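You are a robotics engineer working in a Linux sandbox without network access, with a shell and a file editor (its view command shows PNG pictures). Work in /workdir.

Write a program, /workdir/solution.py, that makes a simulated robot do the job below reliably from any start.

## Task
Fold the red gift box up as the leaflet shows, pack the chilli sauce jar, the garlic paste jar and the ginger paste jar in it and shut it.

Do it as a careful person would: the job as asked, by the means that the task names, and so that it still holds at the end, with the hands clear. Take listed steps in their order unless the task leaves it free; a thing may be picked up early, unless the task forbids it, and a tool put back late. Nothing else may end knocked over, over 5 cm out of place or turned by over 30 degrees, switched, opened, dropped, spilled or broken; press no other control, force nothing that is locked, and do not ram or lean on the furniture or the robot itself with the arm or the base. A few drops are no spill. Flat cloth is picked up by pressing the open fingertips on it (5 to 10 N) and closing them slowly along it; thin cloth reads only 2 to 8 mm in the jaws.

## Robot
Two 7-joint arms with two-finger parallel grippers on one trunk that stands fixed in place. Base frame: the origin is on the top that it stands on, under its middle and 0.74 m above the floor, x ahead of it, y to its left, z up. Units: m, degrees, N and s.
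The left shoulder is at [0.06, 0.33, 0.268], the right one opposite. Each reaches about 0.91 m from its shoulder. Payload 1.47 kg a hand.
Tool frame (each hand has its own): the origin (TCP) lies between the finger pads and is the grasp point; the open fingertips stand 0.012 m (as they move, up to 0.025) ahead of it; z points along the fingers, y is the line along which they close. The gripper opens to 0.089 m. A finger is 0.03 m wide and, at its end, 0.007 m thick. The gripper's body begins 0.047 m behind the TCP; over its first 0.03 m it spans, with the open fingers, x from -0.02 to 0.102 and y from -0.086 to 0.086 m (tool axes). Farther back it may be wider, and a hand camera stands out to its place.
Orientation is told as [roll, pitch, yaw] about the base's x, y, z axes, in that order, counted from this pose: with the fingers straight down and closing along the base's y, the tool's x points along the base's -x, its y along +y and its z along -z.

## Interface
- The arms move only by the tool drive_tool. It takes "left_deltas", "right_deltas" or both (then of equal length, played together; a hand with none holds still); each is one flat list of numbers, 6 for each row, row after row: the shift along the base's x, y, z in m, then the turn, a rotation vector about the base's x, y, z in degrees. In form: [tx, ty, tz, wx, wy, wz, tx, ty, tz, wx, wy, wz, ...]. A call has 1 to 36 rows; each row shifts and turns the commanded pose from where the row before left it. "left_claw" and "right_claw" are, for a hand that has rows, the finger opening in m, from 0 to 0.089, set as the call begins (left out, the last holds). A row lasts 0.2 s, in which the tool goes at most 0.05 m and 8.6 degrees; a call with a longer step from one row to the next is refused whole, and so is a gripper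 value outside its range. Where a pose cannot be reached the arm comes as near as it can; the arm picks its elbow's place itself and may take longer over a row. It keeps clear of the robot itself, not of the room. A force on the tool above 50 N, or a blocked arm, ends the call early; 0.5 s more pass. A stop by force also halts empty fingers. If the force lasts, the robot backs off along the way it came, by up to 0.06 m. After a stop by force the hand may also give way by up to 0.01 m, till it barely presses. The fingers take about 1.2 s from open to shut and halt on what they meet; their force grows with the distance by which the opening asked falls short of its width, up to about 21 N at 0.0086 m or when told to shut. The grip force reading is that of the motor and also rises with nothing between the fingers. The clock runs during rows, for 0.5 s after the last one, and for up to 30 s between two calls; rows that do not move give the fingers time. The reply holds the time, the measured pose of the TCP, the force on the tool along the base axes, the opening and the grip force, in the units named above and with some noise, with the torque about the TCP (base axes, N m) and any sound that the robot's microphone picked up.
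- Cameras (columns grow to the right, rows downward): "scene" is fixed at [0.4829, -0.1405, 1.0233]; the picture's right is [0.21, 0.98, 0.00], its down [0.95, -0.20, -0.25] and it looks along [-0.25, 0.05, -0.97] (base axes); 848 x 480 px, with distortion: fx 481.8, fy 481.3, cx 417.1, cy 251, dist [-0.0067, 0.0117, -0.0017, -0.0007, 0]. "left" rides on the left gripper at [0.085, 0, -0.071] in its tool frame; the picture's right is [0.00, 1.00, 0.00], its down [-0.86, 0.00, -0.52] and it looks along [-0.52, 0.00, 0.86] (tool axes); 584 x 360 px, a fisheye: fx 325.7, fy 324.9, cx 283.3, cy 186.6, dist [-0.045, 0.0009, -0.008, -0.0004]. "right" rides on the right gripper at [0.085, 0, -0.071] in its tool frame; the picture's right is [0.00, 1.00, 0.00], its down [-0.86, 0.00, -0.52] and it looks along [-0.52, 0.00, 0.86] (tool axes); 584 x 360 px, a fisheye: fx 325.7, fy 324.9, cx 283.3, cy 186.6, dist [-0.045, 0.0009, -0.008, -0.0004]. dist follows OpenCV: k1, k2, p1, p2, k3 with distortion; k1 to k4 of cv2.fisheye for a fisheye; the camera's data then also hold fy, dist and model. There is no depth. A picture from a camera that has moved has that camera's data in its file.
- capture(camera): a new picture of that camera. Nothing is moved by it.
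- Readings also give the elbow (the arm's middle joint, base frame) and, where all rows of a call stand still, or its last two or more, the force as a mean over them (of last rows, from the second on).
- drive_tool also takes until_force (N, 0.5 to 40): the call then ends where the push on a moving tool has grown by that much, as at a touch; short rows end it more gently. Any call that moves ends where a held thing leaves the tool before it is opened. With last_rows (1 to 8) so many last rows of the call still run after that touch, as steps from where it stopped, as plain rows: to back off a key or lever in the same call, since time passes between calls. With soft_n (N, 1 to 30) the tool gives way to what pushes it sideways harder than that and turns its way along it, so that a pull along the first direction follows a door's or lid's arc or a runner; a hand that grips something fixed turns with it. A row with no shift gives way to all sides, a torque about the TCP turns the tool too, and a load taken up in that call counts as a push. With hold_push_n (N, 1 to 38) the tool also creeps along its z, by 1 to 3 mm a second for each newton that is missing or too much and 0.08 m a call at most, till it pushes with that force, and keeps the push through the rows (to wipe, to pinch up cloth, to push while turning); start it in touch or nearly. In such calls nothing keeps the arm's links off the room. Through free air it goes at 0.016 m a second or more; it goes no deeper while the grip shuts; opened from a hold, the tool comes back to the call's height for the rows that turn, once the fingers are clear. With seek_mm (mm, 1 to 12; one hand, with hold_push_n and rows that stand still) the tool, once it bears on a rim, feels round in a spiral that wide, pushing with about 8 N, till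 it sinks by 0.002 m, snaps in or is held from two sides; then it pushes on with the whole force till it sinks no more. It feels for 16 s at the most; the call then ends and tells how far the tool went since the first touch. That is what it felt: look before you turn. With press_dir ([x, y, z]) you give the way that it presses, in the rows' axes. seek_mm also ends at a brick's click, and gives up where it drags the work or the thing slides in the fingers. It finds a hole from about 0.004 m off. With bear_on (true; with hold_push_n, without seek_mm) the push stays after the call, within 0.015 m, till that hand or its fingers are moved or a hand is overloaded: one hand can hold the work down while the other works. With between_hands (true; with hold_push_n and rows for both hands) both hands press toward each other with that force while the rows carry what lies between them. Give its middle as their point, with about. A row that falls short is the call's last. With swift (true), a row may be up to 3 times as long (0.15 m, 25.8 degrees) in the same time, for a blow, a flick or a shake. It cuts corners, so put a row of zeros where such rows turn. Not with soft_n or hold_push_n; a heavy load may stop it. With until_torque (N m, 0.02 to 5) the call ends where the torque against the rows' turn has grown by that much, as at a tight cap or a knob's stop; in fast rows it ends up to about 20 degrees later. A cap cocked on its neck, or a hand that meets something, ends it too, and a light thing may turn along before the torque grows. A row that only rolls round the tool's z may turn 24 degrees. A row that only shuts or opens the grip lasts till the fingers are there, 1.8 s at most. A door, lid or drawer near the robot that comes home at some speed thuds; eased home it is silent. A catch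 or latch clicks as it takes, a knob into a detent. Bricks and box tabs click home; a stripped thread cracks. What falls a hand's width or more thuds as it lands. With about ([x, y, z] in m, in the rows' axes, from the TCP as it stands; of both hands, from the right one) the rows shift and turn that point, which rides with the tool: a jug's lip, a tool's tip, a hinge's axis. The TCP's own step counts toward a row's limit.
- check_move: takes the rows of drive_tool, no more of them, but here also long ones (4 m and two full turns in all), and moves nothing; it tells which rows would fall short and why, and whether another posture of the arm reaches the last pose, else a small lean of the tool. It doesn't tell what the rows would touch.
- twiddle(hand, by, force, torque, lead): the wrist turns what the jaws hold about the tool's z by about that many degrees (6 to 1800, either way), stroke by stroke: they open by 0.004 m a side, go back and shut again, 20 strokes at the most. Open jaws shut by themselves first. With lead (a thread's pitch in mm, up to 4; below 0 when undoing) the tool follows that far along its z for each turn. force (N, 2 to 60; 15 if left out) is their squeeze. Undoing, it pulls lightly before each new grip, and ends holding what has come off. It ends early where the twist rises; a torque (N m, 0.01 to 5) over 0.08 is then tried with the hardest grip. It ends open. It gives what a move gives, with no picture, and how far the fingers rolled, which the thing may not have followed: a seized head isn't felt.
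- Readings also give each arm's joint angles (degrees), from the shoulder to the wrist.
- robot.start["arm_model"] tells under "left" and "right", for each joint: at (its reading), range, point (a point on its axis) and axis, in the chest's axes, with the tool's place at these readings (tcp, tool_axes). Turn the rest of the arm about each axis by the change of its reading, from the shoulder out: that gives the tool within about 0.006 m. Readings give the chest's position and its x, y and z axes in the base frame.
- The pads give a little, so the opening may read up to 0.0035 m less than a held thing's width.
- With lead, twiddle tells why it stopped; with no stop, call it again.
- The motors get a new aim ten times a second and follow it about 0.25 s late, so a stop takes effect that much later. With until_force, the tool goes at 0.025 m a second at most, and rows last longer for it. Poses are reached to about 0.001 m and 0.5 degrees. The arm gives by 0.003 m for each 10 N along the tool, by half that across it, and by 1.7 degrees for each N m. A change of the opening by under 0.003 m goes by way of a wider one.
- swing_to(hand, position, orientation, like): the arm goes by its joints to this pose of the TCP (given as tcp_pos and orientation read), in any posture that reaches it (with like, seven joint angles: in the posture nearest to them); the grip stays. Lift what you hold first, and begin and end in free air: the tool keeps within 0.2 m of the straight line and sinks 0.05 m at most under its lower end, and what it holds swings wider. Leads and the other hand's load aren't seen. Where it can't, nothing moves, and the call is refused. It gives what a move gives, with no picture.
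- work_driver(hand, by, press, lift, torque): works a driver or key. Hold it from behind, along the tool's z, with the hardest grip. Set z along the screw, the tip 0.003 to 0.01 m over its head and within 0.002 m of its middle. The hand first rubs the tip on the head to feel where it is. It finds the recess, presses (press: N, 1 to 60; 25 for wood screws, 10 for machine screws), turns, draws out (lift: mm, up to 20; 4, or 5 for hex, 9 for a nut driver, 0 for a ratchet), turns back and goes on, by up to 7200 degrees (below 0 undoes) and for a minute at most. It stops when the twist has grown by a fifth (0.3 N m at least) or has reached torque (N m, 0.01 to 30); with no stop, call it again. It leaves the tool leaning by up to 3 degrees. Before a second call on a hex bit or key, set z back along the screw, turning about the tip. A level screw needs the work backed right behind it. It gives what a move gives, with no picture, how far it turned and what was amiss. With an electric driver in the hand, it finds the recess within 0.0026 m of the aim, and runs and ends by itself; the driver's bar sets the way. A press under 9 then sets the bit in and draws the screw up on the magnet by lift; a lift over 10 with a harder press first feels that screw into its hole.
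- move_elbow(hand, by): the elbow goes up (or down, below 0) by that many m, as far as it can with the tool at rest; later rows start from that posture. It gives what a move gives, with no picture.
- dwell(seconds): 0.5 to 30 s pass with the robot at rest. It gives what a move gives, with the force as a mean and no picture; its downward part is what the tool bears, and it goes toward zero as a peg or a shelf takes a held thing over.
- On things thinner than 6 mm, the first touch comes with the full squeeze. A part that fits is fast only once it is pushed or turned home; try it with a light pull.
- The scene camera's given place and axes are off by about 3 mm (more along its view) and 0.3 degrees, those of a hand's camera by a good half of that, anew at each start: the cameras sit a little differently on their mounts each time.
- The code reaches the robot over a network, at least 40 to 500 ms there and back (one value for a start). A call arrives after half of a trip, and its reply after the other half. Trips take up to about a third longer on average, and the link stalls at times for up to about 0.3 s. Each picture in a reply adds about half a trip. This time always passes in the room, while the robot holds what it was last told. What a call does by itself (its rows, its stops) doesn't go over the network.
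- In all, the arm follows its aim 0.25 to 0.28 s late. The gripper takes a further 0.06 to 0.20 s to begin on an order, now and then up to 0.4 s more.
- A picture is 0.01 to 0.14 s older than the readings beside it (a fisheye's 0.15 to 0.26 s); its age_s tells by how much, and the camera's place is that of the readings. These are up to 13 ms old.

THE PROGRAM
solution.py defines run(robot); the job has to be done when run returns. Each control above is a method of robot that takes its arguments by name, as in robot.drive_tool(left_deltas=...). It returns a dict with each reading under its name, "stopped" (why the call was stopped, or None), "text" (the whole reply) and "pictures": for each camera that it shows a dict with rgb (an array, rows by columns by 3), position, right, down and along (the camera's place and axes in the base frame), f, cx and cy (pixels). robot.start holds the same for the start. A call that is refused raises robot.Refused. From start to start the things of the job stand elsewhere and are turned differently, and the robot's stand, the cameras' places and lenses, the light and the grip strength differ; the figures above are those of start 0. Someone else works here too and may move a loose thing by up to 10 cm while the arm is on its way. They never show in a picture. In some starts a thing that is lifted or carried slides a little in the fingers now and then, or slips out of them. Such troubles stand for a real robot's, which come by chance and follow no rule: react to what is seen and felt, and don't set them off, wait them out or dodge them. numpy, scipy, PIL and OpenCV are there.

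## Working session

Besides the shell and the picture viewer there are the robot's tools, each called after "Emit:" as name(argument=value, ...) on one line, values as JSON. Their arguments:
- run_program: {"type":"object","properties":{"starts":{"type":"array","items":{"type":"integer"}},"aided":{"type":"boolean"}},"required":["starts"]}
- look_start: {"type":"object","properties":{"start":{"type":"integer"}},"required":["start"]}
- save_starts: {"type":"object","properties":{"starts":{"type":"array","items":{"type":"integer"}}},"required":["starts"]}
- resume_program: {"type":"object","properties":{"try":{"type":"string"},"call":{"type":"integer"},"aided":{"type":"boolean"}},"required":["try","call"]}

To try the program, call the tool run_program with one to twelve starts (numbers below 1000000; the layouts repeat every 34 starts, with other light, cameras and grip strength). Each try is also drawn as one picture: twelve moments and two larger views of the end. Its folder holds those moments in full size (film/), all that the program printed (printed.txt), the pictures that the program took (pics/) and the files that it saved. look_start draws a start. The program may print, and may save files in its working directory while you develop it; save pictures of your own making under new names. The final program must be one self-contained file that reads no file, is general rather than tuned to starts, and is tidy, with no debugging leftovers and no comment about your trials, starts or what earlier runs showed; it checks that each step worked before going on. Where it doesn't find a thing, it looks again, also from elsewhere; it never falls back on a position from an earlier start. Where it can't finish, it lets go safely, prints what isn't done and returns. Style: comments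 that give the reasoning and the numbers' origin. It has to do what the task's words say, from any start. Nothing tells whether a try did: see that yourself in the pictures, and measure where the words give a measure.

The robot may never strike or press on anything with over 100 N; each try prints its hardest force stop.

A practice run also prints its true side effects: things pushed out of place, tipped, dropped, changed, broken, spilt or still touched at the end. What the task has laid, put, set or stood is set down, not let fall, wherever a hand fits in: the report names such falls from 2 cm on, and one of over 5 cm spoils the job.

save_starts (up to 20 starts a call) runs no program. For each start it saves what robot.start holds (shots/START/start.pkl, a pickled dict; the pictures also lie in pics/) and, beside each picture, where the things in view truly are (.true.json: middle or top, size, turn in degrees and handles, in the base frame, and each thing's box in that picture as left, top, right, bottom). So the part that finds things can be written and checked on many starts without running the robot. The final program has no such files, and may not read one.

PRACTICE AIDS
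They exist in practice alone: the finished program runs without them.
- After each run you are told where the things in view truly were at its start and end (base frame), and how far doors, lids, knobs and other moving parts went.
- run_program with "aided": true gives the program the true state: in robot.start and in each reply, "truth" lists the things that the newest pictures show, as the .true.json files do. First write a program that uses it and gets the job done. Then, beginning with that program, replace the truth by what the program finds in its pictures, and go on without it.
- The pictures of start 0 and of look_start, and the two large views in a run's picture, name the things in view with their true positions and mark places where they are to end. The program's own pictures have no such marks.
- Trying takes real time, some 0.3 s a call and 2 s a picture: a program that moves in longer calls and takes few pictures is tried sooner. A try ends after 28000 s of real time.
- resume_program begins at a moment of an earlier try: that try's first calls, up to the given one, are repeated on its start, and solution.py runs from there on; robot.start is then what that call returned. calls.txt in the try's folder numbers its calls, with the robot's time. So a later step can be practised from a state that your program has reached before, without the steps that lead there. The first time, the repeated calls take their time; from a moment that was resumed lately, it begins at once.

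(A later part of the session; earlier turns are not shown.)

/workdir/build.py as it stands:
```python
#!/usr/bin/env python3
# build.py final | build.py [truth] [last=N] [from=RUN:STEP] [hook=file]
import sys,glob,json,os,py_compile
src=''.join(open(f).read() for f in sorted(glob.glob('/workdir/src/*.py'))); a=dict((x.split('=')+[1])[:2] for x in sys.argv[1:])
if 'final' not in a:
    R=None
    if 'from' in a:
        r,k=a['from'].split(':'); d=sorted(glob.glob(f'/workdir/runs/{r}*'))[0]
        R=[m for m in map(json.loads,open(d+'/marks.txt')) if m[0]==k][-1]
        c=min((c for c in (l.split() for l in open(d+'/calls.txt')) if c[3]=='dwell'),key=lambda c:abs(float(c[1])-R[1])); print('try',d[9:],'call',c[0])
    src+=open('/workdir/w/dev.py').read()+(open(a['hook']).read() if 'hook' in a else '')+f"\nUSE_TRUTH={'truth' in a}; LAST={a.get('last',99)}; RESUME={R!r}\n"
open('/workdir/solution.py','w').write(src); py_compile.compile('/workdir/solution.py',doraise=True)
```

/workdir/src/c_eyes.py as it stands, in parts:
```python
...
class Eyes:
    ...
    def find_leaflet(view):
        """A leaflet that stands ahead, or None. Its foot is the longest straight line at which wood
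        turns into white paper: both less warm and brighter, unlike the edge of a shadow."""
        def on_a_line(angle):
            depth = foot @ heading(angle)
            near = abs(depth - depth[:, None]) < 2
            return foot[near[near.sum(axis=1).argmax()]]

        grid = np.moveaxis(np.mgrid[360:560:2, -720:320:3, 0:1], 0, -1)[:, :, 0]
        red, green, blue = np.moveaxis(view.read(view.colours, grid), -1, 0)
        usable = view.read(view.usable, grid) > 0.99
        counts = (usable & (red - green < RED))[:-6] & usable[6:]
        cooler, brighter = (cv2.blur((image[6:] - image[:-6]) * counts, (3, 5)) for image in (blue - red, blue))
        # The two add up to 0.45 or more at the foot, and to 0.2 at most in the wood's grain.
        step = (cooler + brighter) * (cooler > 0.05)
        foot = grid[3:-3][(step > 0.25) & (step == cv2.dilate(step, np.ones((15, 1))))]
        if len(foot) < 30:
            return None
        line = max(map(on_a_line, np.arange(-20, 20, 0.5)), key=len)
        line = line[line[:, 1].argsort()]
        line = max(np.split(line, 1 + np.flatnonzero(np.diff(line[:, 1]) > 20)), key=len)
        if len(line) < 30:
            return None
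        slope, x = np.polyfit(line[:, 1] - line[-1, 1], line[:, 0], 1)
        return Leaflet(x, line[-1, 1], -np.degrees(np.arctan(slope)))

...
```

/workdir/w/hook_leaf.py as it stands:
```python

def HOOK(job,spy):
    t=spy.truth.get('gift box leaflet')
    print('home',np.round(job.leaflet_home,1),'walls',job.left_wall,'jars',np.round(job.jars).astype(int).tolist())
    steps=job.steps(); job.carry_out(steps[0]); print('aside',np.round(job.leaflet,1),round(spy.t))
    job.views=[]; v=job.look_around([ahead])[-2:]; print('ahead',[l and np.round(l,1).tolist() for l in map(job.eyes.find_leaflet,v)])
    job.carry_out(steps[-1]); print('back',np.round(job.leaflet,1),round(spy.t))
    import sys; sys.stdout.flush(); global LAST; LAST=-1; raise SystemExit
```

```bash
cd /workdir && sed -i 's/The two add up to 0.45 or more at the foot, and to 0.2 at most/The two add up to 0.35 or more at the foot, and to 0.2 at most/' src/c_eyes.py && ./build.py hook=w/hook_leaf.py
```

```text
(no output)
```

Emit:
run_program(starts=[205,69,103,1021,1055,1089,1123,1157], aided=true)

```text
start 205: the program ran to its end; ended at 322 s after 108 calls; force stops 0; side effects: none; picture: runs/090_start205/film.png
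truly, at the start (base frame, m): red gift box middle [0.081, -0.163, 0.002], turned -83.0 degrees; chilli sauce jar middle [0.363, -0.459, 0.02], turned -120.0 degrees; red gift box inside top [0.085, -0.163, 0.003], turned -83.0 degrees; garlic paste jar middle [0.022, -0.48, 0.02], turned 33.0 degrees; ginger paste jar middle [0.184, 0.2, 0.02], turned 104.0 degrees; gift box leaflet middle [0.525, -0.042, 0.133], turned -85.0 degrees; red gift box tuck flap middle [0.339, -0.13, 0.002], turned to -0.0 degrees (shut 90.0, open 0.0); red gift box left lid wing middle [0.242, -0.031, 0.002], turned to 0.0 degrees (shut 90.0, open 0.0); red gift box lid middle [0.256, -0.141, 0.002], turned to -0.0 degrees (shut 90.0, open 0.0); red gift box right lid wing middle [0.27, -0.251, 0.002], turned to 0.0 degrees (shut 90.0, open 0.0); red gift box left back ear middle [0.153, -0.033, 0.002], turned to 0.0 degrees (shut 90.0, open 0.0); red gift box back wall middle [0.17, -0.152, 0.002], turned to -0.0 degrees (shut 90.0, open 0.0); red gift box right inner wall middle [0.107, -0.364, 0.002], turned to 0.0 degrees (shut 90.0, open 0.0); red gift box right back ear middle [0.183, -0.271, 0.002], turned to 0.0 degrees (shut 90.0, open 0.0)
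truly, at the end (base frame, m): red gift box middle [0.081, -0.163, 0.002], turned -83.0 degrees; chilli sauce jar middle [0.363, -0.459, 0.02], turned -120.0 degrees; red gift box inside top [0.085, -0.163, 0.003], turned -83.0 degrees; garlic paste jar middle [0.022, -0.48, 0.02], turned 33.0 degrees; ginger paste jar middle [0.184, 0.2, 0.02], turned 104.0 degrees; gift box leaflet middle [0.522, -0.03, 0.133], turned -84.0 degrees; red gift box tuck flap middle [0.339, -0.13, 0.002], turned to -0.0 degrees (shut 90.0, open 0.0); red gift box lid middle [0.256, -0.141, 0.002], turned to -0.0 degrees (shut 90.0, open 0.0); red gift box right lid wing middle [0.27, -0.251, 0.002], turned to 0.0 degrees (shut 90.0, open 0.0); red gift box left lid wing middle [0.242, -0.031, 0.002], turned to 0.0 degrees (shut 90.0, open 0.0); red gift box back wall middle [0.17, -0.152, 0.002], turned to -0.0 degrees (shut 90.0, open 0.0); red gift box right back ear middle [0.183, -0.271, 0.002], turned to 0.0 degrees (shut 90.0, open 0.0); red gift box left back ear middle [0.153, -0.033, 0.002], turned to 0.0 degrees (shut 90.0, open 0.0); red gift box right outer wall middle [0.098, -0.293, 0.002], turned to -0.0 degrees (shut 90.0, open 0.0); red gift box right wall top middle [0.102, -0.329, 0.002], turned to 0.0 degrees (shut 90.0, open 0.0); red gift box left outer wall middle [0.065, -0.033, 0.002], turned to -0.0 degrees (shut 90.0, open 0.0)
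truly, parts that move: red gift box tuck flap turns from 90 (shut) to 0 (open) degrees: -0 at the start, -0 to -0 on the way, -0 at the end; red gift box left lid wing turns from 90 (shut) to 0 (open) degrees: 0 at the start, 0 to 0 on the way, 0 at the end; red gift box lid turns from 90 (shut) to 0 (open) degrees: -0 at the start, -0 to -0 on the way, -0 at the end; red gift box right lid wing turns from 90 (shut) to 0 (open) degrees: 0 at the start, 0 to 0 on the way, 0 at the end; red gift box left back ear turns from 90 (shut) to 0 (open) degrees: 0 at the start, 0 to 0 on the way, 0 at the end; red gift box back wall turns from 90 (shut) to 0 (open) degrees: -0 at the start, -0 to -0 on the way, -0 at the end; red gift box right inner wall turns from 90 (shut) to 0 (open) degrees: 0 at the start, 0 to 0 on the way, 0 at the end; red gift box right back ear turns from 90 (shut) to 0 (open) degrees: 0 at the start, 0 to 0 on the way, 0 at the end
home [416.2 162.    4.5] walls 530 jars [[185, 199], [362, -461], [23, -479]]
aside [ 409.5 -282.     4.3] 184
ahead [None, [410.2, -276.0, 4.0]]
back [409.1 171.    5.9] 322

start 69: the program ran to its end; ended at 291 s after 108 calls; force stops 0; side effects: none; picture: runs/090_start69/film.png
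truly, at the start (base frame, m): red gift box middle [0.081, -0.163, 0.002], turned -83.0 degrees; chilli sauce jar middle [0.363, -0.459, 0.02], turned -120.0 degrees; red gift box inside top [0.085, -0.163, 0.003], turned -83.0 degrees; garlic paste jar middle [0.022, -0.48, 0.02], turned 33.0 degrees; ginger paste jar middle [0.184, 0.2, 0.02], turned 104.0 degrees; gift box leaflet middle [0.525, -0.042, 0.133], turned -85.0 degrees; red gift box tuck flap middle [0.339, -0.13, 0.002], turned to -0.0 degrees (shut 90.0, open 0.0); red gift box left lid wing middle [0.242, -0.031, 0.002], turned to 0.0 degrees (shut 90.0, open 0.0); red gift box lid middle [0.256, -0.141, 0.002], turned to -0.0 degrees (shut 90.0, open 0.0); red gift box right lid wing middle [0.27, -0.251, 0.002], turned to 0.0 degrees (shut 90.0, open 0.0); red gift box left back ear middle [0.153, -0.033, 0.002], turned to 0.0 degrees (shut 90.0, open 0.0); red gift box right back ear middle [0.183, -0.271, 0.002], turned to 0.0 degrees (shut 90.0, open 0.0); red gift box back wall middle [0.17, -0.152, 0.002], turned to -0.0 degrees (shut 90.0, open 0.0); red gift box right inner wall middle [0.107, -0.364, 0.002], turned to 0.0 degrees (shut 90.0, open 0.0); red gift box right wall top middle [0.102, -0.329, 0.002], turned to 0.0 degrees (shut 90.0, open 0.0); red gift box right outer wall middle [0.098, -0.293, 0.002], turned to -0.0 degrees (shut 90.0, open 0.0)
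truly, at the end (base frame, m): red gift box middle [0.081, -0.163, 0.002], turned -83.0 degrees; chilli sauce jar middle [0.363, -0.459, 0.02], turned -120.0 degrees; red gift box inside top [0.085, -0.163, 0.003], turned -83.0 degrees; garlic paste jar middle [0.022, -0.48, 0.02], turned 33.0 degrees; ginger paste jar middle [0.184, 0.2, 0.02], turned 104.0 degrees; gift box leaflet middle [0.52, -0.034, 0.133], turned -84.0 degrees; red gift box tuck flap middle [0.339, -0.13, 0.002], turned to -0.0 degrees (shut 90.0, open 0.0); red gift box lid middle [0.256, -0.141, 0.002], turned to -0.0 degrees (shut 90.0, open 0.0); red gift box right lid wing middle [0.27, -0.251, 0.002], turned to 0.0 degrees (shut 90.0, open 0.0); red gift box left lid wing middle [0.242, -0.031, 0.002], turned to 0.0 degrees (shut 90.0, open 0.0); red gift box back wall middle [0.17, -0.152, 0.002], turned to -0.0 degrees (shut 90.0, open 0.0); red gift box right back ear middle [0.183, -0.271, 0.002], turned to 0.0 degrees (shut 90.0, open 0.0); red gift box left back ear middle [0.153, -0.033, 0.002], turned to 0.0 degrees (shut 90.0, open 0.0); red gift box right outer wall middle [0.098, -0.293, 0.002], turned to -0.0 degrees (shut 90.0, open 0.0); red gift box right wall top middle [0.102, -0.329, 0.002], turned to 0.0 degrees (shut 90.0, open 0.0); red gift box left outer wall middle [0.065, -0.033, 0.002], turned to -0.0 degrees (shut 90.0, open 0.0)
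truly, parts that move: red gift box tuck flap turns from 90 (shut) to 0 (open) degrees: -0 at the start, -0 to -0 on the way, -0 at the end; red gift box left lid wing turns from 90 (shut) to 0 (open) degrees: 0 at the start, 0 to 0 on the way, 0 at the end; red gift box lid turns from 90 (shut) to 0 (open) degrees: -0 at the start, -0 to -0 on the way, -0 at the end; red gift box right lid wing turns from 90 (shut) to 0 (open) degrees: 0 at the start, 0 to 0 on the way, 0 at the end; red gift box left back ear turns from 90 (shut) to 0 (open) degrees: 0 at the start, 0 to 0 on the way, 0 at the end; red gift box right back ear turns from 90 (shut) to 0 (open) degrees: 0 at the start, 0 to 0 on the way, 0 at the end; red gift box back wall turns from 90 (shut) to 0 (open) degrees: -0 at the start, -0 to -0 on the way, -0 at the end; red gift box right inner wall turns from 90 (shut) to 0 (open) degrees: 0 at the start, 0 to 0 on the way, 0 at the end
home [413.6 162.    4.6] walls 765 jars [[361, -460], [183, 201], [22, -479]]
aside [ 405.2 -279.     4. ] 166
ahead [None, [406.1, -276.0, 3.8]]
back [405.3 168.    5.7] 291

start 103: the program ran to its end; ended at 279 s after 110 calls; force stops 0; side effects: none; picture: runs/090_start103/film.png
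truly, at the start (base frame, m): red gift box middle [0.081, -0.163, 0.002], turned -83.0 degrees; chilli sauce jar middle [0.363, -0.459, 0.02], turned -120.0 degrees; red gift box inside top [0.085, -0.163, 0.003], turned -83.0 degrees; garlic paste jar middle [0.022, -0.48, 0.02], turned 33.0 degrees; ginger paste jar middle [0.184, 0.2, 0.02], turned 104.0 degrees; gift box leaflet middle [0.525, -0.042, 0.133], turned -85.0 degrees; red gift box right lid wing middle [0.27, -0.251, 0.002], turned to 0.0 degrees (shut 90.0, open 0.0); red gift box right back ear middle [0.183, -0.271, 0.002], turned to 0.0 degrees (shut 90.0, open 0.0); red gift box right inner wall middle [0.107, -0.364, 0.002], turned to 0.0 degrees (shut 90.0, open 0.0); red gift box right wall top middle [0.102, -0.329, 0.002], turned to 0.0 degrees (shut 90.0, open 0.0); red gift box tuck flap middle [0.339, -0.13, 0.002], turned to -0.0 degrees (shut 90.0, open 0.0); red gift box right outer wall middle [0.098, -0.293, 0.002], turned to -0.0 degrees (shut 90.0, open 0.0); red gift box left lid wing middle [0.242, -0.031, 0.002], turned to 0.0 degrees (shut 90.0, open 0.0); red gift box lid middle [0.256, -0.141, 0.002], turned to -0.0 degrees (shut 90.0, open 0.0); red gift box back wall middle [0.17, -0.152, 0.002], turned to -0.0 degrees (shut 90.0, open 0.0); red gift box left back ear middle [0.153, -0.033, 0.002], turned to 0.0 degrees (shut 90.0, open 0.0)
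truly, at the end (base frame, m): red gift box middle [0.081, -0.163, 0.002], turned -83.0 degrees; chilli sauce jar middle [0.363, -0.459, 0.02], turned -120.0 degrees; red gift box inside top [0.085, -0.163, 0.003], turned -83.0 degrees; garlic paste jar middle [0.022, -0.48, 0.02], turned 33.0 degrees; ginger paste jar middle [0.184, 0.2, 0.02], turned 104.0 degrees; gift box leaflet middle [0.522, -0.031, 0.133], turned -83.0 degrees; red gift box tuck flap middle [0.339, -0.13, 0.002], turned to -0.0 degrees (shut 90.0, open 0.0); red gift box lid middle [0.256, -0.141, 0.002], turned to -0.0 degrees (shut 90.0, open 0.0); red gift box right lid wing middle [0.27, -0.251, 0.002], turned to 0.0 degrees (shut 90.0, open 0.0); red gift box left lid wing middle [0.242, -0.031, 0.002], turned to 0.0 degrees (shut 90.0, open 0.0); red gift box back wall middle [0.17, -0.152, 0.002], turned to -0.0 degrees (shut 90.0, open 0.0); red gift box right back ear middle [0.183, -0.271, 0.002], turned to 0.0 degrees (shut 90.0, open 0.0); red gift box left back ear middle [0.153, -0.033, 0.002], turned to 0.0 degrees (shut 90.0, open 0.0); red gift box right outer wall middle [0.098, -0.293, 0.002], turned to -0.0 degrees (shut 90.0, open 0.0); red gift box right wall top middle [0.102, -0.329, 0.002], turned to 0.0 degrees (shut 90.0, open 0.0); red gift box left outer wall middle [0.065, -0.033, 0.002], turned to -0.0 degrees (shut 90.0, open 0.0)
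truly, parts that move: red gift box right lid wing turns from 90 (shut) to 0 (open) degrees: 0 at the start, 0 to 0 on the way, 0 at the end; red gift box right back ear turns from 90 (shut) to 0 (open) degrees: 0 at the start, 0 to 0 on the way, 0 at the end; red gift box right inner wall turns from 90 (shut) to 0 (open) degrees: 0 at the start, 0 to 0 on the way, 0 at the end; red gift box right wall top turns from 90 (shut) to 0 (open) degrees: 0 at the start, 0 to 0 on the way, 0 at the end; red gift box tuck flap turns from 90 (shut) to 0 (open) degrees: -0 at the start, -0 to -0 on the way, -0 at the end; red gift box right outer wall turns from 90 (shut) to 0 (open) degrees: -0 at the start, -0 to -0 on the way, -0 at the end; red gift box left lid wing turns from 90 (shut) to 0 (open) degrees: 0 at the start, 0 to 0 on the way, 0 at the end; red gift box lid turns from 90 (shut) to 0 (open) degrees: -0 at the start, -0 to -0 on the way, -0 at the end
home [414.9 162.    4.7] walls 773 jars [[363, -459], [184, 199]]
aside [ 403.6 -276.     4.8] 160
ahead [None, [404.5, -273.0, 4.5]]
back [405.1 171.    6.5] 279

start 1021: the program ran to its end; ended at 326 s after 108 calls; force stops 0; side effects: none; picture: runs/090_start1021/film.png
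truly, at the start (base frame, m): red gift box middle [0.081, -0.163, 0.002], turned -83.0 degrees; chilli sauce jar middle [0.363, -0.459, 0.02], turned -120.0 degrees; red gift box inside top [0.085, -0.163, 0.003], turned -83.0 degrees; garlic paste jar middle [0.022, -0.48, 0.02], turned 33.0 degrees; ginger paste jar middle [0.184, 0.2, 0.02], turned 104.0 degrees; gift box leaflet middle [0.525, -0.042, 0.133], turned -85.0 degrees; red gift box tuck flap middle [0.339, -0.13, 0.002], turned to -0.0 degrees (shut 90.0, open 0.0); red gift box left lid wing middle [0.242, -0.031, 0.002], turned to 0.0 degrees (shut 90.0, open 0.0); red gift box right lid wing middle [0.27, -0.251, 0.002], turned to 0.0 degrees (shut 90.0, open 0.0); red gift box right inner wall middle [0.107, -0.364, 0.002], turned to 0.0 degrees (shut 90.0, open 0.0); red gift box lid middle [0.256, -0.141, 0.002], turned to -0.0 degrees (shut 90.0, open 0.0); red gift box right back ear middle [0.183, -0.271, 0.002], turned to 0.0 degrees (shut 90.0, open 0.0); red gift box right wall top middle [0.102, -0.329, 0.002], turned to 0.0 degrees (shut 90.0, open 0.0); red gift box right outer wall middle [0.098, -0.293, 0.002], turned to -0.0 degrees (shut 90.0, open 0.0); red gift box left back ear middle [0.153, -0.033, 0.002], turned to 0.0 degrees (shut 90.0, open 0.0); red gift box back wall middle [0.17, -0.152, 0.002], turned to -0.0 degrees (shut 90.0, open 0.0)
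truly, at the end (base frame, m): red gift box middle [0.081, -0.163, 0.002], turned -83.0 degrees; chilli sauce jar middle [0.363, -0.459, 0.02], turned -120.0 degrees; red gift box inside top [0.085, -0.163, 0.003], turned -83.0 degrees; garlic paste jar middle [0.022, -0.48, 0.02], turned 33.0 degrees; ginger paste jar middle [0.184, 0.2, 0.02], turned 104.0 degrees; gift box leaflet middle [0.52, -0.032, 0.133], turned -84.0 degrees; red gift box tuck flap middle [0.339, -0.13, 0.002], turned to -0.0 degrees (shut 90.0, open 0.0); red gift box lid middle [0.256, -0.141, 0.002], turned to -0.0 degrees (shut 90.0, open 0.0); red gift box right lid wing middle [0.27, -0.251, 0.002], turned to 0.0 degrees (shut 90.0, open 0.0); red gift box left lid wing middle [0.242, -0.031, 0.002], turned to 0.0 degrees (shut 90.0, open 0.0); red gift box back wall middle [0.17, -0.152, 0.002], turned to -0.0 degrees (shut 90.0, open 0.0); red gift box right back ear middle [0.183, -0.271, 0.002], turned to 0.0 degrees (shut 90.0, open 0.0); red gift box left back ear middle [0.153, -0.033, 0.002], turned to 0.0 degrees (shut 90.0, open 0.0); red gift box right outer wall middle [0.098, -0.293, 0.002], turned to -0.0 degrees (shut 90.0, open 0.0); red gift box right wall top middle [0.102, -0.329, 0.002], turned to 0.0 degrees (shut 90.0, open 0.0); red gift box left outer wall middle [0.065, -0.033, 0.002], turned to -0.0 degrees (shut 90.0, open 0.0)
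truly, parts that move: red gift box tuck flap turns from 90 (shut) to 0 (open) degrees: -0 at the start, -0 to -0 on the way, -0 at the end; red gift box left lid wing turns from 90 (shut) to 0 (open) degrees: 0 at the start, 0 to 0 on the way, 0 at the end; red gift box right lid wing turns from 90 (shut) to 0 (open) degrees: 0 at the start, 0 to 0 on the way, 0 at the end; red gift box right inner wall turns from 90 (shut) to 0 (open) degrees: 0 at the start, 0 to 0 on the way, 0 at the end; red gift box lid turns from 90 (shut) to 0 (open) degrees: -0 at the start, -0 to -0 on the way, -0 at the end; red gift box right back ear turns from 90 (shut) to 0 (open) degrees: 0 at the start, 0 to 0 on the way, 0 at the end; red gift box right wall top turns from 90 (shut) to 0 (open) degrees: 0 at the start, 0 to 0 on the way, 0 at the end; red gift box right outer wall turns from 90 (shut) to 0 (open) degrees: -0 at the start, -0 to -0 on the way, -0 at the end
home [415.  162.    4.5] walls 530 jars [[185, 199], [363, -459], [23, -479]]
aside [ 407.1 -276.     4.1] 187
ahead [None, [408.0, -273.0, 3.8]]
back [406.3 168.    5.8] 326

start 1055: the program ran to its end; ended at 311 s after 117 calls; force stops 0; side effects: none; picture: runs/090_start1055/film.png
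truly, at the start (base frame, m): red gift box middle [0.081, -0.163, 0.002], turned -83.0 degrees; chilli sauce jar middle [0.363, -0.459, 0.02], turned -120.0 degrees; garlic paste jar middle [0.022, -0.48, 0.02], turned 33.0 degrees; ginger paste jar middle [0.184, 0.2, 0.02], turned 104.0 degrees; gift box leaflet middle [0.525, -0.042, 0.133], turned -85.0 degrees; red gift box tuck flap middle [0.339, -0.13, 0.002], turned to -0.0 degrees (shut 90.0, open 0.0); red gift box lid middle [0.256, -0.141, 0.002], turned to -0.0 degrees (shut 90.0, open 0.0); red gift box left lid wing middle [0.242, -0.031, 0.002], turned to 0.0 degrees (shut 90.0, open 0.0); red gift box right lid wing middle [0.27, -0.251, 0.002], turned to 0.0 degrees (shut 90.0, open 0.0); red gift box back wall middle [0.17, -0.152, 0.002], turned to -0.0 degrees (shut 90.0, open 0.0); red gift box left back ear middle [0.153, -0.033, 0.002], turned to 0.0 degrees (shut 90.0, open 0.0); red gift box right back ear middle [0.183, -0.271, 0.002], turned to 0.0 degrees (shut 90.0, open 0.0); red gift box right inner wall middle [0.107, -0.364, 0.002], turned to 0.0 degrees (shut 90.0, open 0.0); red gift box right wall top middle [0.102, -0.329, 0.002], turned to 0.0 degrees (shut 90.0, open 0.0)
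truly, at the end (base frame, m): red gift box middle [0.081, -0.163, 0.002], turned -83.0 degrees; chilli sauce jar middle [0.363, -0.459, 0.02], turned -120.0 degrees; red gift box inside top [0.085, -0.163, 0.003], turned -83.0 degrees; garlic paste jar middle [0.022, -0.48, 0.02], turned 33.0 degrees; ginger paste jar middle [0.184, 0.2, 0.02], turned 104.0 degrees; gift box leaflet middle [0.52, -0.031, 0.133], turned -84.0 degrees; red gift box tuck flap middle [0.339, -0.13, 0.002], turned to -0.0 degrees (shut 90.0, open 0.0); red gift box lid middle [0.256, -0.141, 0.002], turned to -0.0 degrees (shut 90.0, open 0.0); red gift box right lid wing middle [0.27, -0.251, 0.002], turned to 0.0 degrees (shut 90.0, open 0.0); red gift box left lid wing middle [0.242, -0.031, 0.002], turned to 0.0 degrees (shut 90.0, open 0.0); red gift box back wall middle [0.17, -0.152, 0.002], turned to -0.0 degrees (shut 90.0, open 0.0); red gift box right back ear middle [0.183, -0.271, 0.002], turned to 0.0 degrees (shut 90.0, open 0.0); red gift box left back ear middle [0.153, -0.033, 0.002], turned to 0.0 degrees (shut 90.0, open 0.0); red gift box right outer wall middle [0.098, -0.293, 0.002], turned to -0.0 degrees (shut 90.0, open 0.0); red gift box right wall top middle [0.102, -0.329, 0.002], turned to 0.0 degrees (shut 90.0, open 0.0); red gift box left outer wall middle [0.065, -0.033, 0.002], turned to -0.0 degrees (shut 90.0, open 0.0)
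truly, parts that move: red gift box tuck flap turns from 90 (shut) to 0 (open) degrees: -0 at the start, -0 to -0 on the way, -0 at the end; red gift box lid turns from 90 (shut) to 0 (open) degrees: -0 at the start, -0 to -0 on the way, -0 at the end; red gift box left lid wing turns from 90 (shut) to 0 (open) degrees: 0 at the start, 0 to 0 on the way, 0 at the end; red gift box right lid wing turns from 90 (shut) to 0 (open) degrees: 0 at the start, 0 to 0 on the way, 0 at the end; red gift box back wall turns from 90 (shut) to 0 (open) degrees: -0 at the start, -0 to -0 on the way, -0 at the end; red gift box left back ear turns from 90 (shut) to 0 (open) degrees: 0 at the start, 0 to 0 on the way, 0 at the end; red gift box right back ear turns from 90 (shut) to 0 (open) degrees: 0 at the start, 0 to 0 on the way, 0 at the end; red gift box right inner wall turns from 90 (shut) to 0 (open) degrees: 0 at the start, 0 to 0 on the way, 0 at the end
home [413.9 162.    4.5] walls 769 jars [[361, -460], [183, 200], [23, -479]]
aside [ 401.  -273.     4.3] 177
ahead [None, [402.4, -273.0, 4.3]]
back [405.3 171.    5.7] 311

start 1089: the program ran to its end; ended at 283 s after 108 calls; force stops 0; side effects: none; picture: runs/090_start1089/film.png
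truly, at the start (base frame, m): red gift box middle [0.081, -0.163, 0.002], turned -83.0 degrees; chilli sauce jar middle [0.363, -0.459, 0.02], turned -120.0 degrees; red gift box inside top [0.085, -0.163, 0.003], turned -83.0 degrees; garlic paste jar middle [0.022, -0.48, 0.02], turned 33.0 degrees; ginger paste jar middle [0.184, 0.2, 0.02], turned 104.0 degrees; gift box leaflet middle [0.525, -0.042, 0.133], turned -85.0 degrees; red gift box tuck flap middle [0.339, -0.13, 0.002], turned to -0.0 degrees (shut 90.0, open 0.0); red gift box left lid wing middle [0.242, -0.031, 0.002], turned to 0.0 degrees (shut 90.0, open 0.0); red gift box lid middle [0.256, -0.141, 0.002], turned to -0.0 degrees (shut 90.0, open 0.0); red gift box right lid wing middle [0.27, -0.251, 0.002], turned to 0.0 degrees (shut 90.0, open 0.0); red gift box left back ear middle [0.153, -0.033, 0.002], turned to 0.0 degrees (shut 90.0, open 0.0); red gift box back wall middle [0.17, -0.152, 0.002], turned to -0.0 degrees (shut 90.0, open 0.0); red gift box right back ear middle [0.183, -0.271, 0.002], turned to 0.0 degrees (shut 90.0, open 0.0); red gift box left outer wall middle [0.065, -0.033, 0.002], turned to -0.0 degrees (shut 90.0, open 0.0); red gift box right inner wall middle [0.107, -0.364, 0.002], turned to 0.0 degrees (shut 90.0, open 0.0); red gift box left wall top middle [0.06, 0.002, 0.002], turned to 0.0 degrees (shut 90.0, open 0.0)
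truly, at the end (base frame, m): red gift box middle [0.081, -0.163, 0.002], turned -83.0 degrees; chilli sauce jar middle [0.363, -0.459, 0.02], turned -120.0 degrees; red gift box inside top [0.085, -0.163, 0.003], turned -83.0 degrees; garlic paste jar middle [0.022, -0.48, 0.02], turned 33.0 degrees; ginger paste jar middle [0.184, 0.2, 0.02], turned 104.0 degrees; gift box leaflet middle [0.523, -0.031, 0.133], turned -84.0 degrees; red gift box tuck flap middle [0.339, -0.13, 0.002], turned to -0.0 degrees (shut 90.0, open 0.0); red gift box lid middle [0.256, -0.141, 0.002], turned to -0.0 degrees (shut 90.0, open 0.0); red gift box right lid wing middle [0.27, -0.251, 0.002], turned to 0.0 degrees (shut 90.0, open 0.0); red gift box left lid wing middle [0.242, -0.031, 0.002], turned to 0.0 degrees (shut 90.0, open 0.0); red gift box back wall middle [0.17, -0.152, 0.002], turned to -0.0 degrees (shut 90.0, open 0.0); red gift box right back ear middle [0.183, -0.271, 0.002], turned to 0.0 degrees (shut 90.0, open 0.0); red gift box left back ear middle [0.153, -0.033, 0.002], turned to 0.0 degrees (shut 90.0, open 0.0); red gift box right outer wall middle [0.098, -0.293, 0.002], turned to -0.0 degrees (shut 90.0, open 0.0); red gift box right wall top middle [0.102, -0.329, 0.002], turned to 0.0 degrees (shut 90.0, open 0.0); red gift box left outer wall middle [0.065, -0.033, 0.002], turned to -0.0 degrees (shut 90.0, open 0.0)
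truly, parts that move: red gift box tuck flap turns from 90 (shut) to 0 (open) degrees: -0 at the start, -0 to -0 on the way, -0 at the end; red gift box left lid wing turns from 90 (shut) to 0 (open) degrees: 0 at the start, 0 to 0 on the way, 0 at the end; red gift box lid turns from 90 (shut) to 0 (open) degrees: -0 at the start, -0 to -0 on the way, -0 at the end; red gift box right lid wing turns from 90 (shut) to 0 (open) degrees: 0 at the start, 0 to 0 on the way, 0 at the end; red gift box left back ear turns from 90 (shut) to 0 (open) degrees: 0 at the start, 0 to 0 on the way, 0 at the end; red gift box back wall turns from 90 (shut) to 0 (open) degrees: -0 at the start, -0 to -0 on the way, -0 at the end; red gift box right back ear turns from 90 (shut) to 0 (open) degrees: 0 at the start, 0 to 0 on the way, 0 at the end; red gift box left outer wall turns from 90 (shut) to 0 (open) degrees: -0 at the start, -0 to -0 on the way, -0 at the end
home [415.5 162.    4.6] walls 769 jars [[184, 201], [363, -459]]
aside [ 407.4 -276.     4.3] 162
ahead [None, [407.6, -270.0, 4.1]]
back [408.3 171.    6.1] 283

start 1123: the program ran to its end; ended at 300 s after 108 calls; force stops 0; side effects: none; picture: runs/090_start1123/film.png
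truly, at the start (base frame, m): red gift box middle [0.081, -0.163, 0.002], turned -83.0 degrees; chilli sauce jar middle [0.363, -0.459, 0.02], turned -120.0 degrees; red gift box inside top [0.085, -0.163, 0.003], turned -83.0 degrees; garlic paste jar middle [0.022, -0.48, 0.02], turned 33.0 degrees; ginger paste jar middle [0.184, 0.2, 0.02], turned 104.0 degrees; gift box leaflet middle [0.525, -0.042, 0.133], turned -85.0 degrees; red gift box tuck flap middle [0.339, -0.13, 0.002], turned to -0.0 degrees (shut 90.0, open 0.0); red gift box left lid wing middle [0.242, -0.031, 0.002], turned to 0.0 degrees (shut 90.0, open 0.0); red gift box lid middle [0.256, -0.141, 0.002], turned to -0.0 degrees (shut 90.0, open 0.0); red gift box right lid wing middle [0.27, -0.251, 0.002], turned to 0.0 degrees (shut 90.0, open 0.0); red gift box back wall middle [0.17, -0.152, 0.002], turned to -0.0 degrees (shut 90.0, open 0.0); red gift box left back ear middle [0.153, -0.033, 0.002], turned to 0.0 degrees (shut 90.0, open 0.0); red gift box right back ear middle [0.183, -0.271, 0.002], turned to 0.0 degrees (shut 90.0, open 0.0); red gift box left outer wall middle [0.065, -0.033, 0.002], turned to -0.0 degrees (shut 90.0, open 0.0); red gift box left wall top middle [0.06, 0.002, 0.002], turned to 0.0 degrees (shut 90.0, open 0.0); red gift box right inner wall middle [0.107, -0.364, 0.002], turned to 0.0 degrees (shut 90.0, open 0.0)
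truly, at the end (base frame, m): red gift box middle [0.081, -0.163, 0.002], turned -83.0 degrees; chilli sauce jar middle [0.363, -0.459, 0.02], turned -120.0 degrees; red gift box inside top [0.085, -0.163, 0.003], turned -83.0 degrees; garlic paste jar middle [0.022, -0.48, 0.02], turned 33.0 degrees; ginger paste jar middle [0.184, 0.2, 0.02], turned 104.0 degrees; gift box leaflet middle [0.52, -0.035, 0.133], turned -84.0 degrees; red gift box tuck flap middle [0.339, -0.13, 0.002], turned to -0.0 degrees (shut 90.0, open 0.0); red gift box lid middle [0.256, -0.141, 0.002], turned to -0.0 degrees (shut 90.0, open 0.0); red gift box right lid wing middle [0.27, -0.251, 0.002], turned to 0.0 degrees (shut 90.0, open 0.0); red gift box left lid wing middle [0.242, -0.031, 0.002], turned to 0.0 degrees (shut 90.0, open 0.0); red gift box back wall middle [0.17, -0.152, 0.002], turned to -0.0 degrees (shut 90.0, open 0.0); red gift box right back ear middle [0.183, -0.271, 0.002], turned to 0.0 degrees (shut 90.0, open 0.0); red gift box left back ear middle [0.153, -0.033, 0.002], turned to 0.0 degrees (shut 90.0, open 0.0); red gift box right outer wall middle [0.098, -0.293, 0.002], turned to -0.0 degrees (shut 90.0, open 0.0); red gift box right wall top middle [0.102, -0.329, 0.002], turned to 0.0 degrees (shut 90.0, open 0.0); red gift box left outer wall middle [0.065, -0.033, 0.002], turned to -0.0 degrees (shut 90.0, open 0.0)
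truly, parts that move: red gift box tuck flap turns from 90 (shut) to 0 (open) degrees: -0 at the start, -0 to -0 on the way, -0 at the end; red gift box left lid wing turns from 90 (shut) to 0 (open) degrees: 0 at the start, 0 to 0 on the way, 0 at the end; red gift box lid turns from 90 (shut) to 0 (open) degrees: -0 at the start, -0 to -0 on the way, -0 at the end; red gift box right lid wing turns from 90 (shut) to 0 (open) degrees: 0 at the start, 0 to 0 on the way, 0 at the end; red gift box back wall turns from 90 (shut) to 0 (open) degrees: -0 at the start, -0 to -0 on the way, -0 at the end; red gift box left back ear turns from 90 (shut) to 0 (open) degrees: 0 at the start, 0 to 0 on the way, 0 at the end; red gift box right back ear turns from 90 (shut) to 0 (open) degrees: 0 at the start, 0 to 0 on the way, 0 at the end; red gift box left outer wall turns from 90 (shut) to 0 (open) degrees: -0 at the start, -0 to -0 on the way, -0 at the end
home [414.3 162.    4.6] walls 769 jars [[362, -459], [182, 200]]
aside [ 403.2 -273.     4.7] 172
ahead [None, [404.3, -273.0, 4.3]]
back [403.5 165.    6.3] 300

start 1157: the program ran to its end; ended at 378 s after 134 calls; force stops 0; side effects: none; picture: runs/090_start1157/film.png
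truly, at the start (base frame, m): red gift box middle [0.081, -0.163, 0.002], turned -83.0 degrees; chilli sauce jar middle [0.363, -0.459, 0.02], turned -120.0 degrees; garlic paste jar middle [0.022, -0.48, 0.02], turned 33.0 degrees; ginger paste jar middle [0.184, 0.2, 0.02], turned 104.0 degrees; gift box leaflet middle [0.525, -0.042, 0.133], turned -85.0 degrees; red gift box tuck flap middle [0.339, -0.13, 0.002], turned to -0.0 degrees (shut 90.0, open 0.0); red gift box lid middle [0.256, -0.141, 0.002], turned to -0.0 degrees (shut 90.0, open 0.0); red gift box left lid wing middle [0.242, -0.031, 0.002], turned to 0.0 degrees (shut 90.0, open 0.0); red gift box right lid wing middle [0.27, -0.251, 0.002], turned to 0.0 degrees (shut 90.0, open 0.0); red gift box back wall middle [0.17, -0.152, 0.002], turned to -0.0 degrees (shut 90.0, open 0.0); red gift box left back ear middle [0.153, -0.033, 0.002], turned to 0.0 degrees (shut 90.0, open 0.0); red gift box right back ear middle [0.183, -0.271, 0.002], turned to 0.0 degrees (shut 90.0, open 0.0); red gift box right inner wall middle [0.107, -0.364, 0.002], turned to 0.0 degrees (shut 90.0, open 0.0)
truly, at the end (base frame, m): red gift box middle [0.081, -0.163, 0.002], turned -83.0 degrees; chilli sauce jar middle [0.363, -0.459, 0.02], turned -120.0 degrees; red gift box inside top [0.085, -0.163, 0.003], turned -83.0 degrees; garlic paste jar middle [0.022, -0.48, 0.02], turned 33.0 degrees; ginger paste jar middle [0.184, 0.2, 0.02], turned 104.0 degrees; gift box leaflet middle [0.518, -0.041, 0.133], turned -85.0 degrees; red gift box tuck flap middle [0.339, -0.13, 0.002], turned to -0.0 degrees (shut 90.0, open 0.0); red gift box lid middle [0.256, -0.141, 0.002], turned to -0.0 degrees (shut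 90.0, open 0.0); red gift box right lid wing middle [0.27, -0.251, 0.002], turned to 0.0 degrees (shut 90.0, open 0.0); red gift box left lid wing middle [0.242, -0.031, 0.002], turned to 0.0 degrees (shut 90.0, open 0.0); red gift box back wall middle [0.17, -0.152, 0.002], turned to -0.0 degrees (shut 90.0, open 0.0); red gift box right back ear middle [0.183, -0.271, 0.002], turned to 0.0 degrees (shut 90.0, open 0.0); red gift box left back ear middle [0.153, -0.033, 0.002], turned to 0.0 degrees (shut 90.0, open 0.0); red gift box right outer wall middle [0.098, -0.293, 0.002], turned to -0.0 degrees (shut 90.0, open 0.0); red gift box right wall top middle [0.102, -0.329, 0.002], turned to 0.0 degrees (shut 90.0, open 0.0); red gift box left outer wall middle [0.065, -0.033, 0.002], turned to -0.0 degrees (shut 90.0, open 0.0)
truly, parts that move: red gift box tuck flap turns from 90 (shut) to 0 (open) degrees: -0 at the start, -0 to -0 on the way, -0 at the end; red gift box lid turns from 90 (shut) to 0 (open) degrees: -0 at the start, -0 to -0 on the way, -0 at the end; red gift box left lid wing turns from 90 (shut) to 0 (open) degrees: 0 at the start, 0 to 0 on the way, 0 at the end; red gift box right lid wing turns from 90 (shut) to 0 (open) degrees: 0 at the start, 0 to 0 on the way, 0 at the end; red gift box back wall turns from 90 (shut) to 0 (open) degrees: -0 at the start, -0 to -0 on the way, -0 at the end; red gift box left back ear turns from 90 (shut) to 0 (open) degrees: 0 at the start, 0 to 0 on the way, 0 at the end; red gift box right back ear turns from 90 (shut) to 0 (open) degrees: 0 at the start, 0 to 0 on the way, 0 at the end; red gift box right inner wall turns from 90 (shut) to 0 (open) degrees: 0 at the start, 0 to 0 on the way, 0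 at the end
home [413.6 162.    4.6] walls 769 jars [[362, -460], [183, 199], [21, -479]]
aside [ 405.7 -276.     4.4] 180
ahead [None, [406.2, -276.0, 4.4]]
back [407.4 162.    4.5] 378
```

```bash
cd /workdir && ./build.py final && awk 'length>120' solution.py | wc -l && wc -l solution.py && cp solution.py w/final_091.py && diff w/final_089.py solution.py | head -150
```

```text
0
2172 solution.py
823,824c823,824
<         """A leaflet that stands ahead, or None. Seen from the front, the first thing that is paler than
<         the wood is the white margin along its foot."""
---
>         """A leaflet that stands ahead, or None. Its foot is the longest straight line at which wood
>         turns into white paper: both less warm and brighter, unlike the edge of a shadow."""
830,834c830,837
<         grid = np.moveaxis(np.mgrid[370:560:2, -440:320:3, 0:1], 0, -1)[:, :, 0]
<         colours = view.read(view.colours, grid)
<         warmth = colours[..., 0] - colours[..., 2]
<         pale = (warmth < np.median(warmth[:5]) - 0.25) & (view.read(view.usable, grid) > 0.99)
<         foot = grid[pale.argmax(axis=0), np.arange(grid.shape[1])][pale.any(axis=0)]
---
>         grid = np.moveaxis(np.mgrid[360:560:2, -720:320:3, 0:1], 0, -1)[:, :, 0]
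>         red, green, blue = np.moveaxis(view.read(view.colours, grid), -1, 0)
>         usable = view.read(view.usable, grid) > 0.99
>         counts = (usable & (red - green < RED))[:-6] & usable[6:]
>         cooler, brighter = (cv2.blur((image[6:] - image[:-6]) * counts, (3, 5)) for image in (blue - red, blue))
>         # The two add up to 0.35 or more at the foot, and to 0.2 at most in the wood's grain.
>         step = (cooler + brighter) * (cooler > 0.05)
>         foot = grid[3:-3][(step > 0.25) & (step == cv2.dilate(step, np.ones((15, 1))))]
837a841
>         line = line[line[:, 1].argsort()]
967a972,976
> def ahead(hand):
>     """Looking at the table's front on the hand's own side."""
>     return across(hand)._replace(y=190 * SIGN[hand])
> 
> 
2010,2011c2019,2020
<         for _ in range(2):
<             for leaflet in filter(None, map(self.eyes.find_leaflet, self.look_around([across])[-2:])):
---
>         for lookout in (across, ahead):
>             for leaflet in filter(None, map(self.eyes.find_leaflet, self.look_around([lookout])[-2:])):
```

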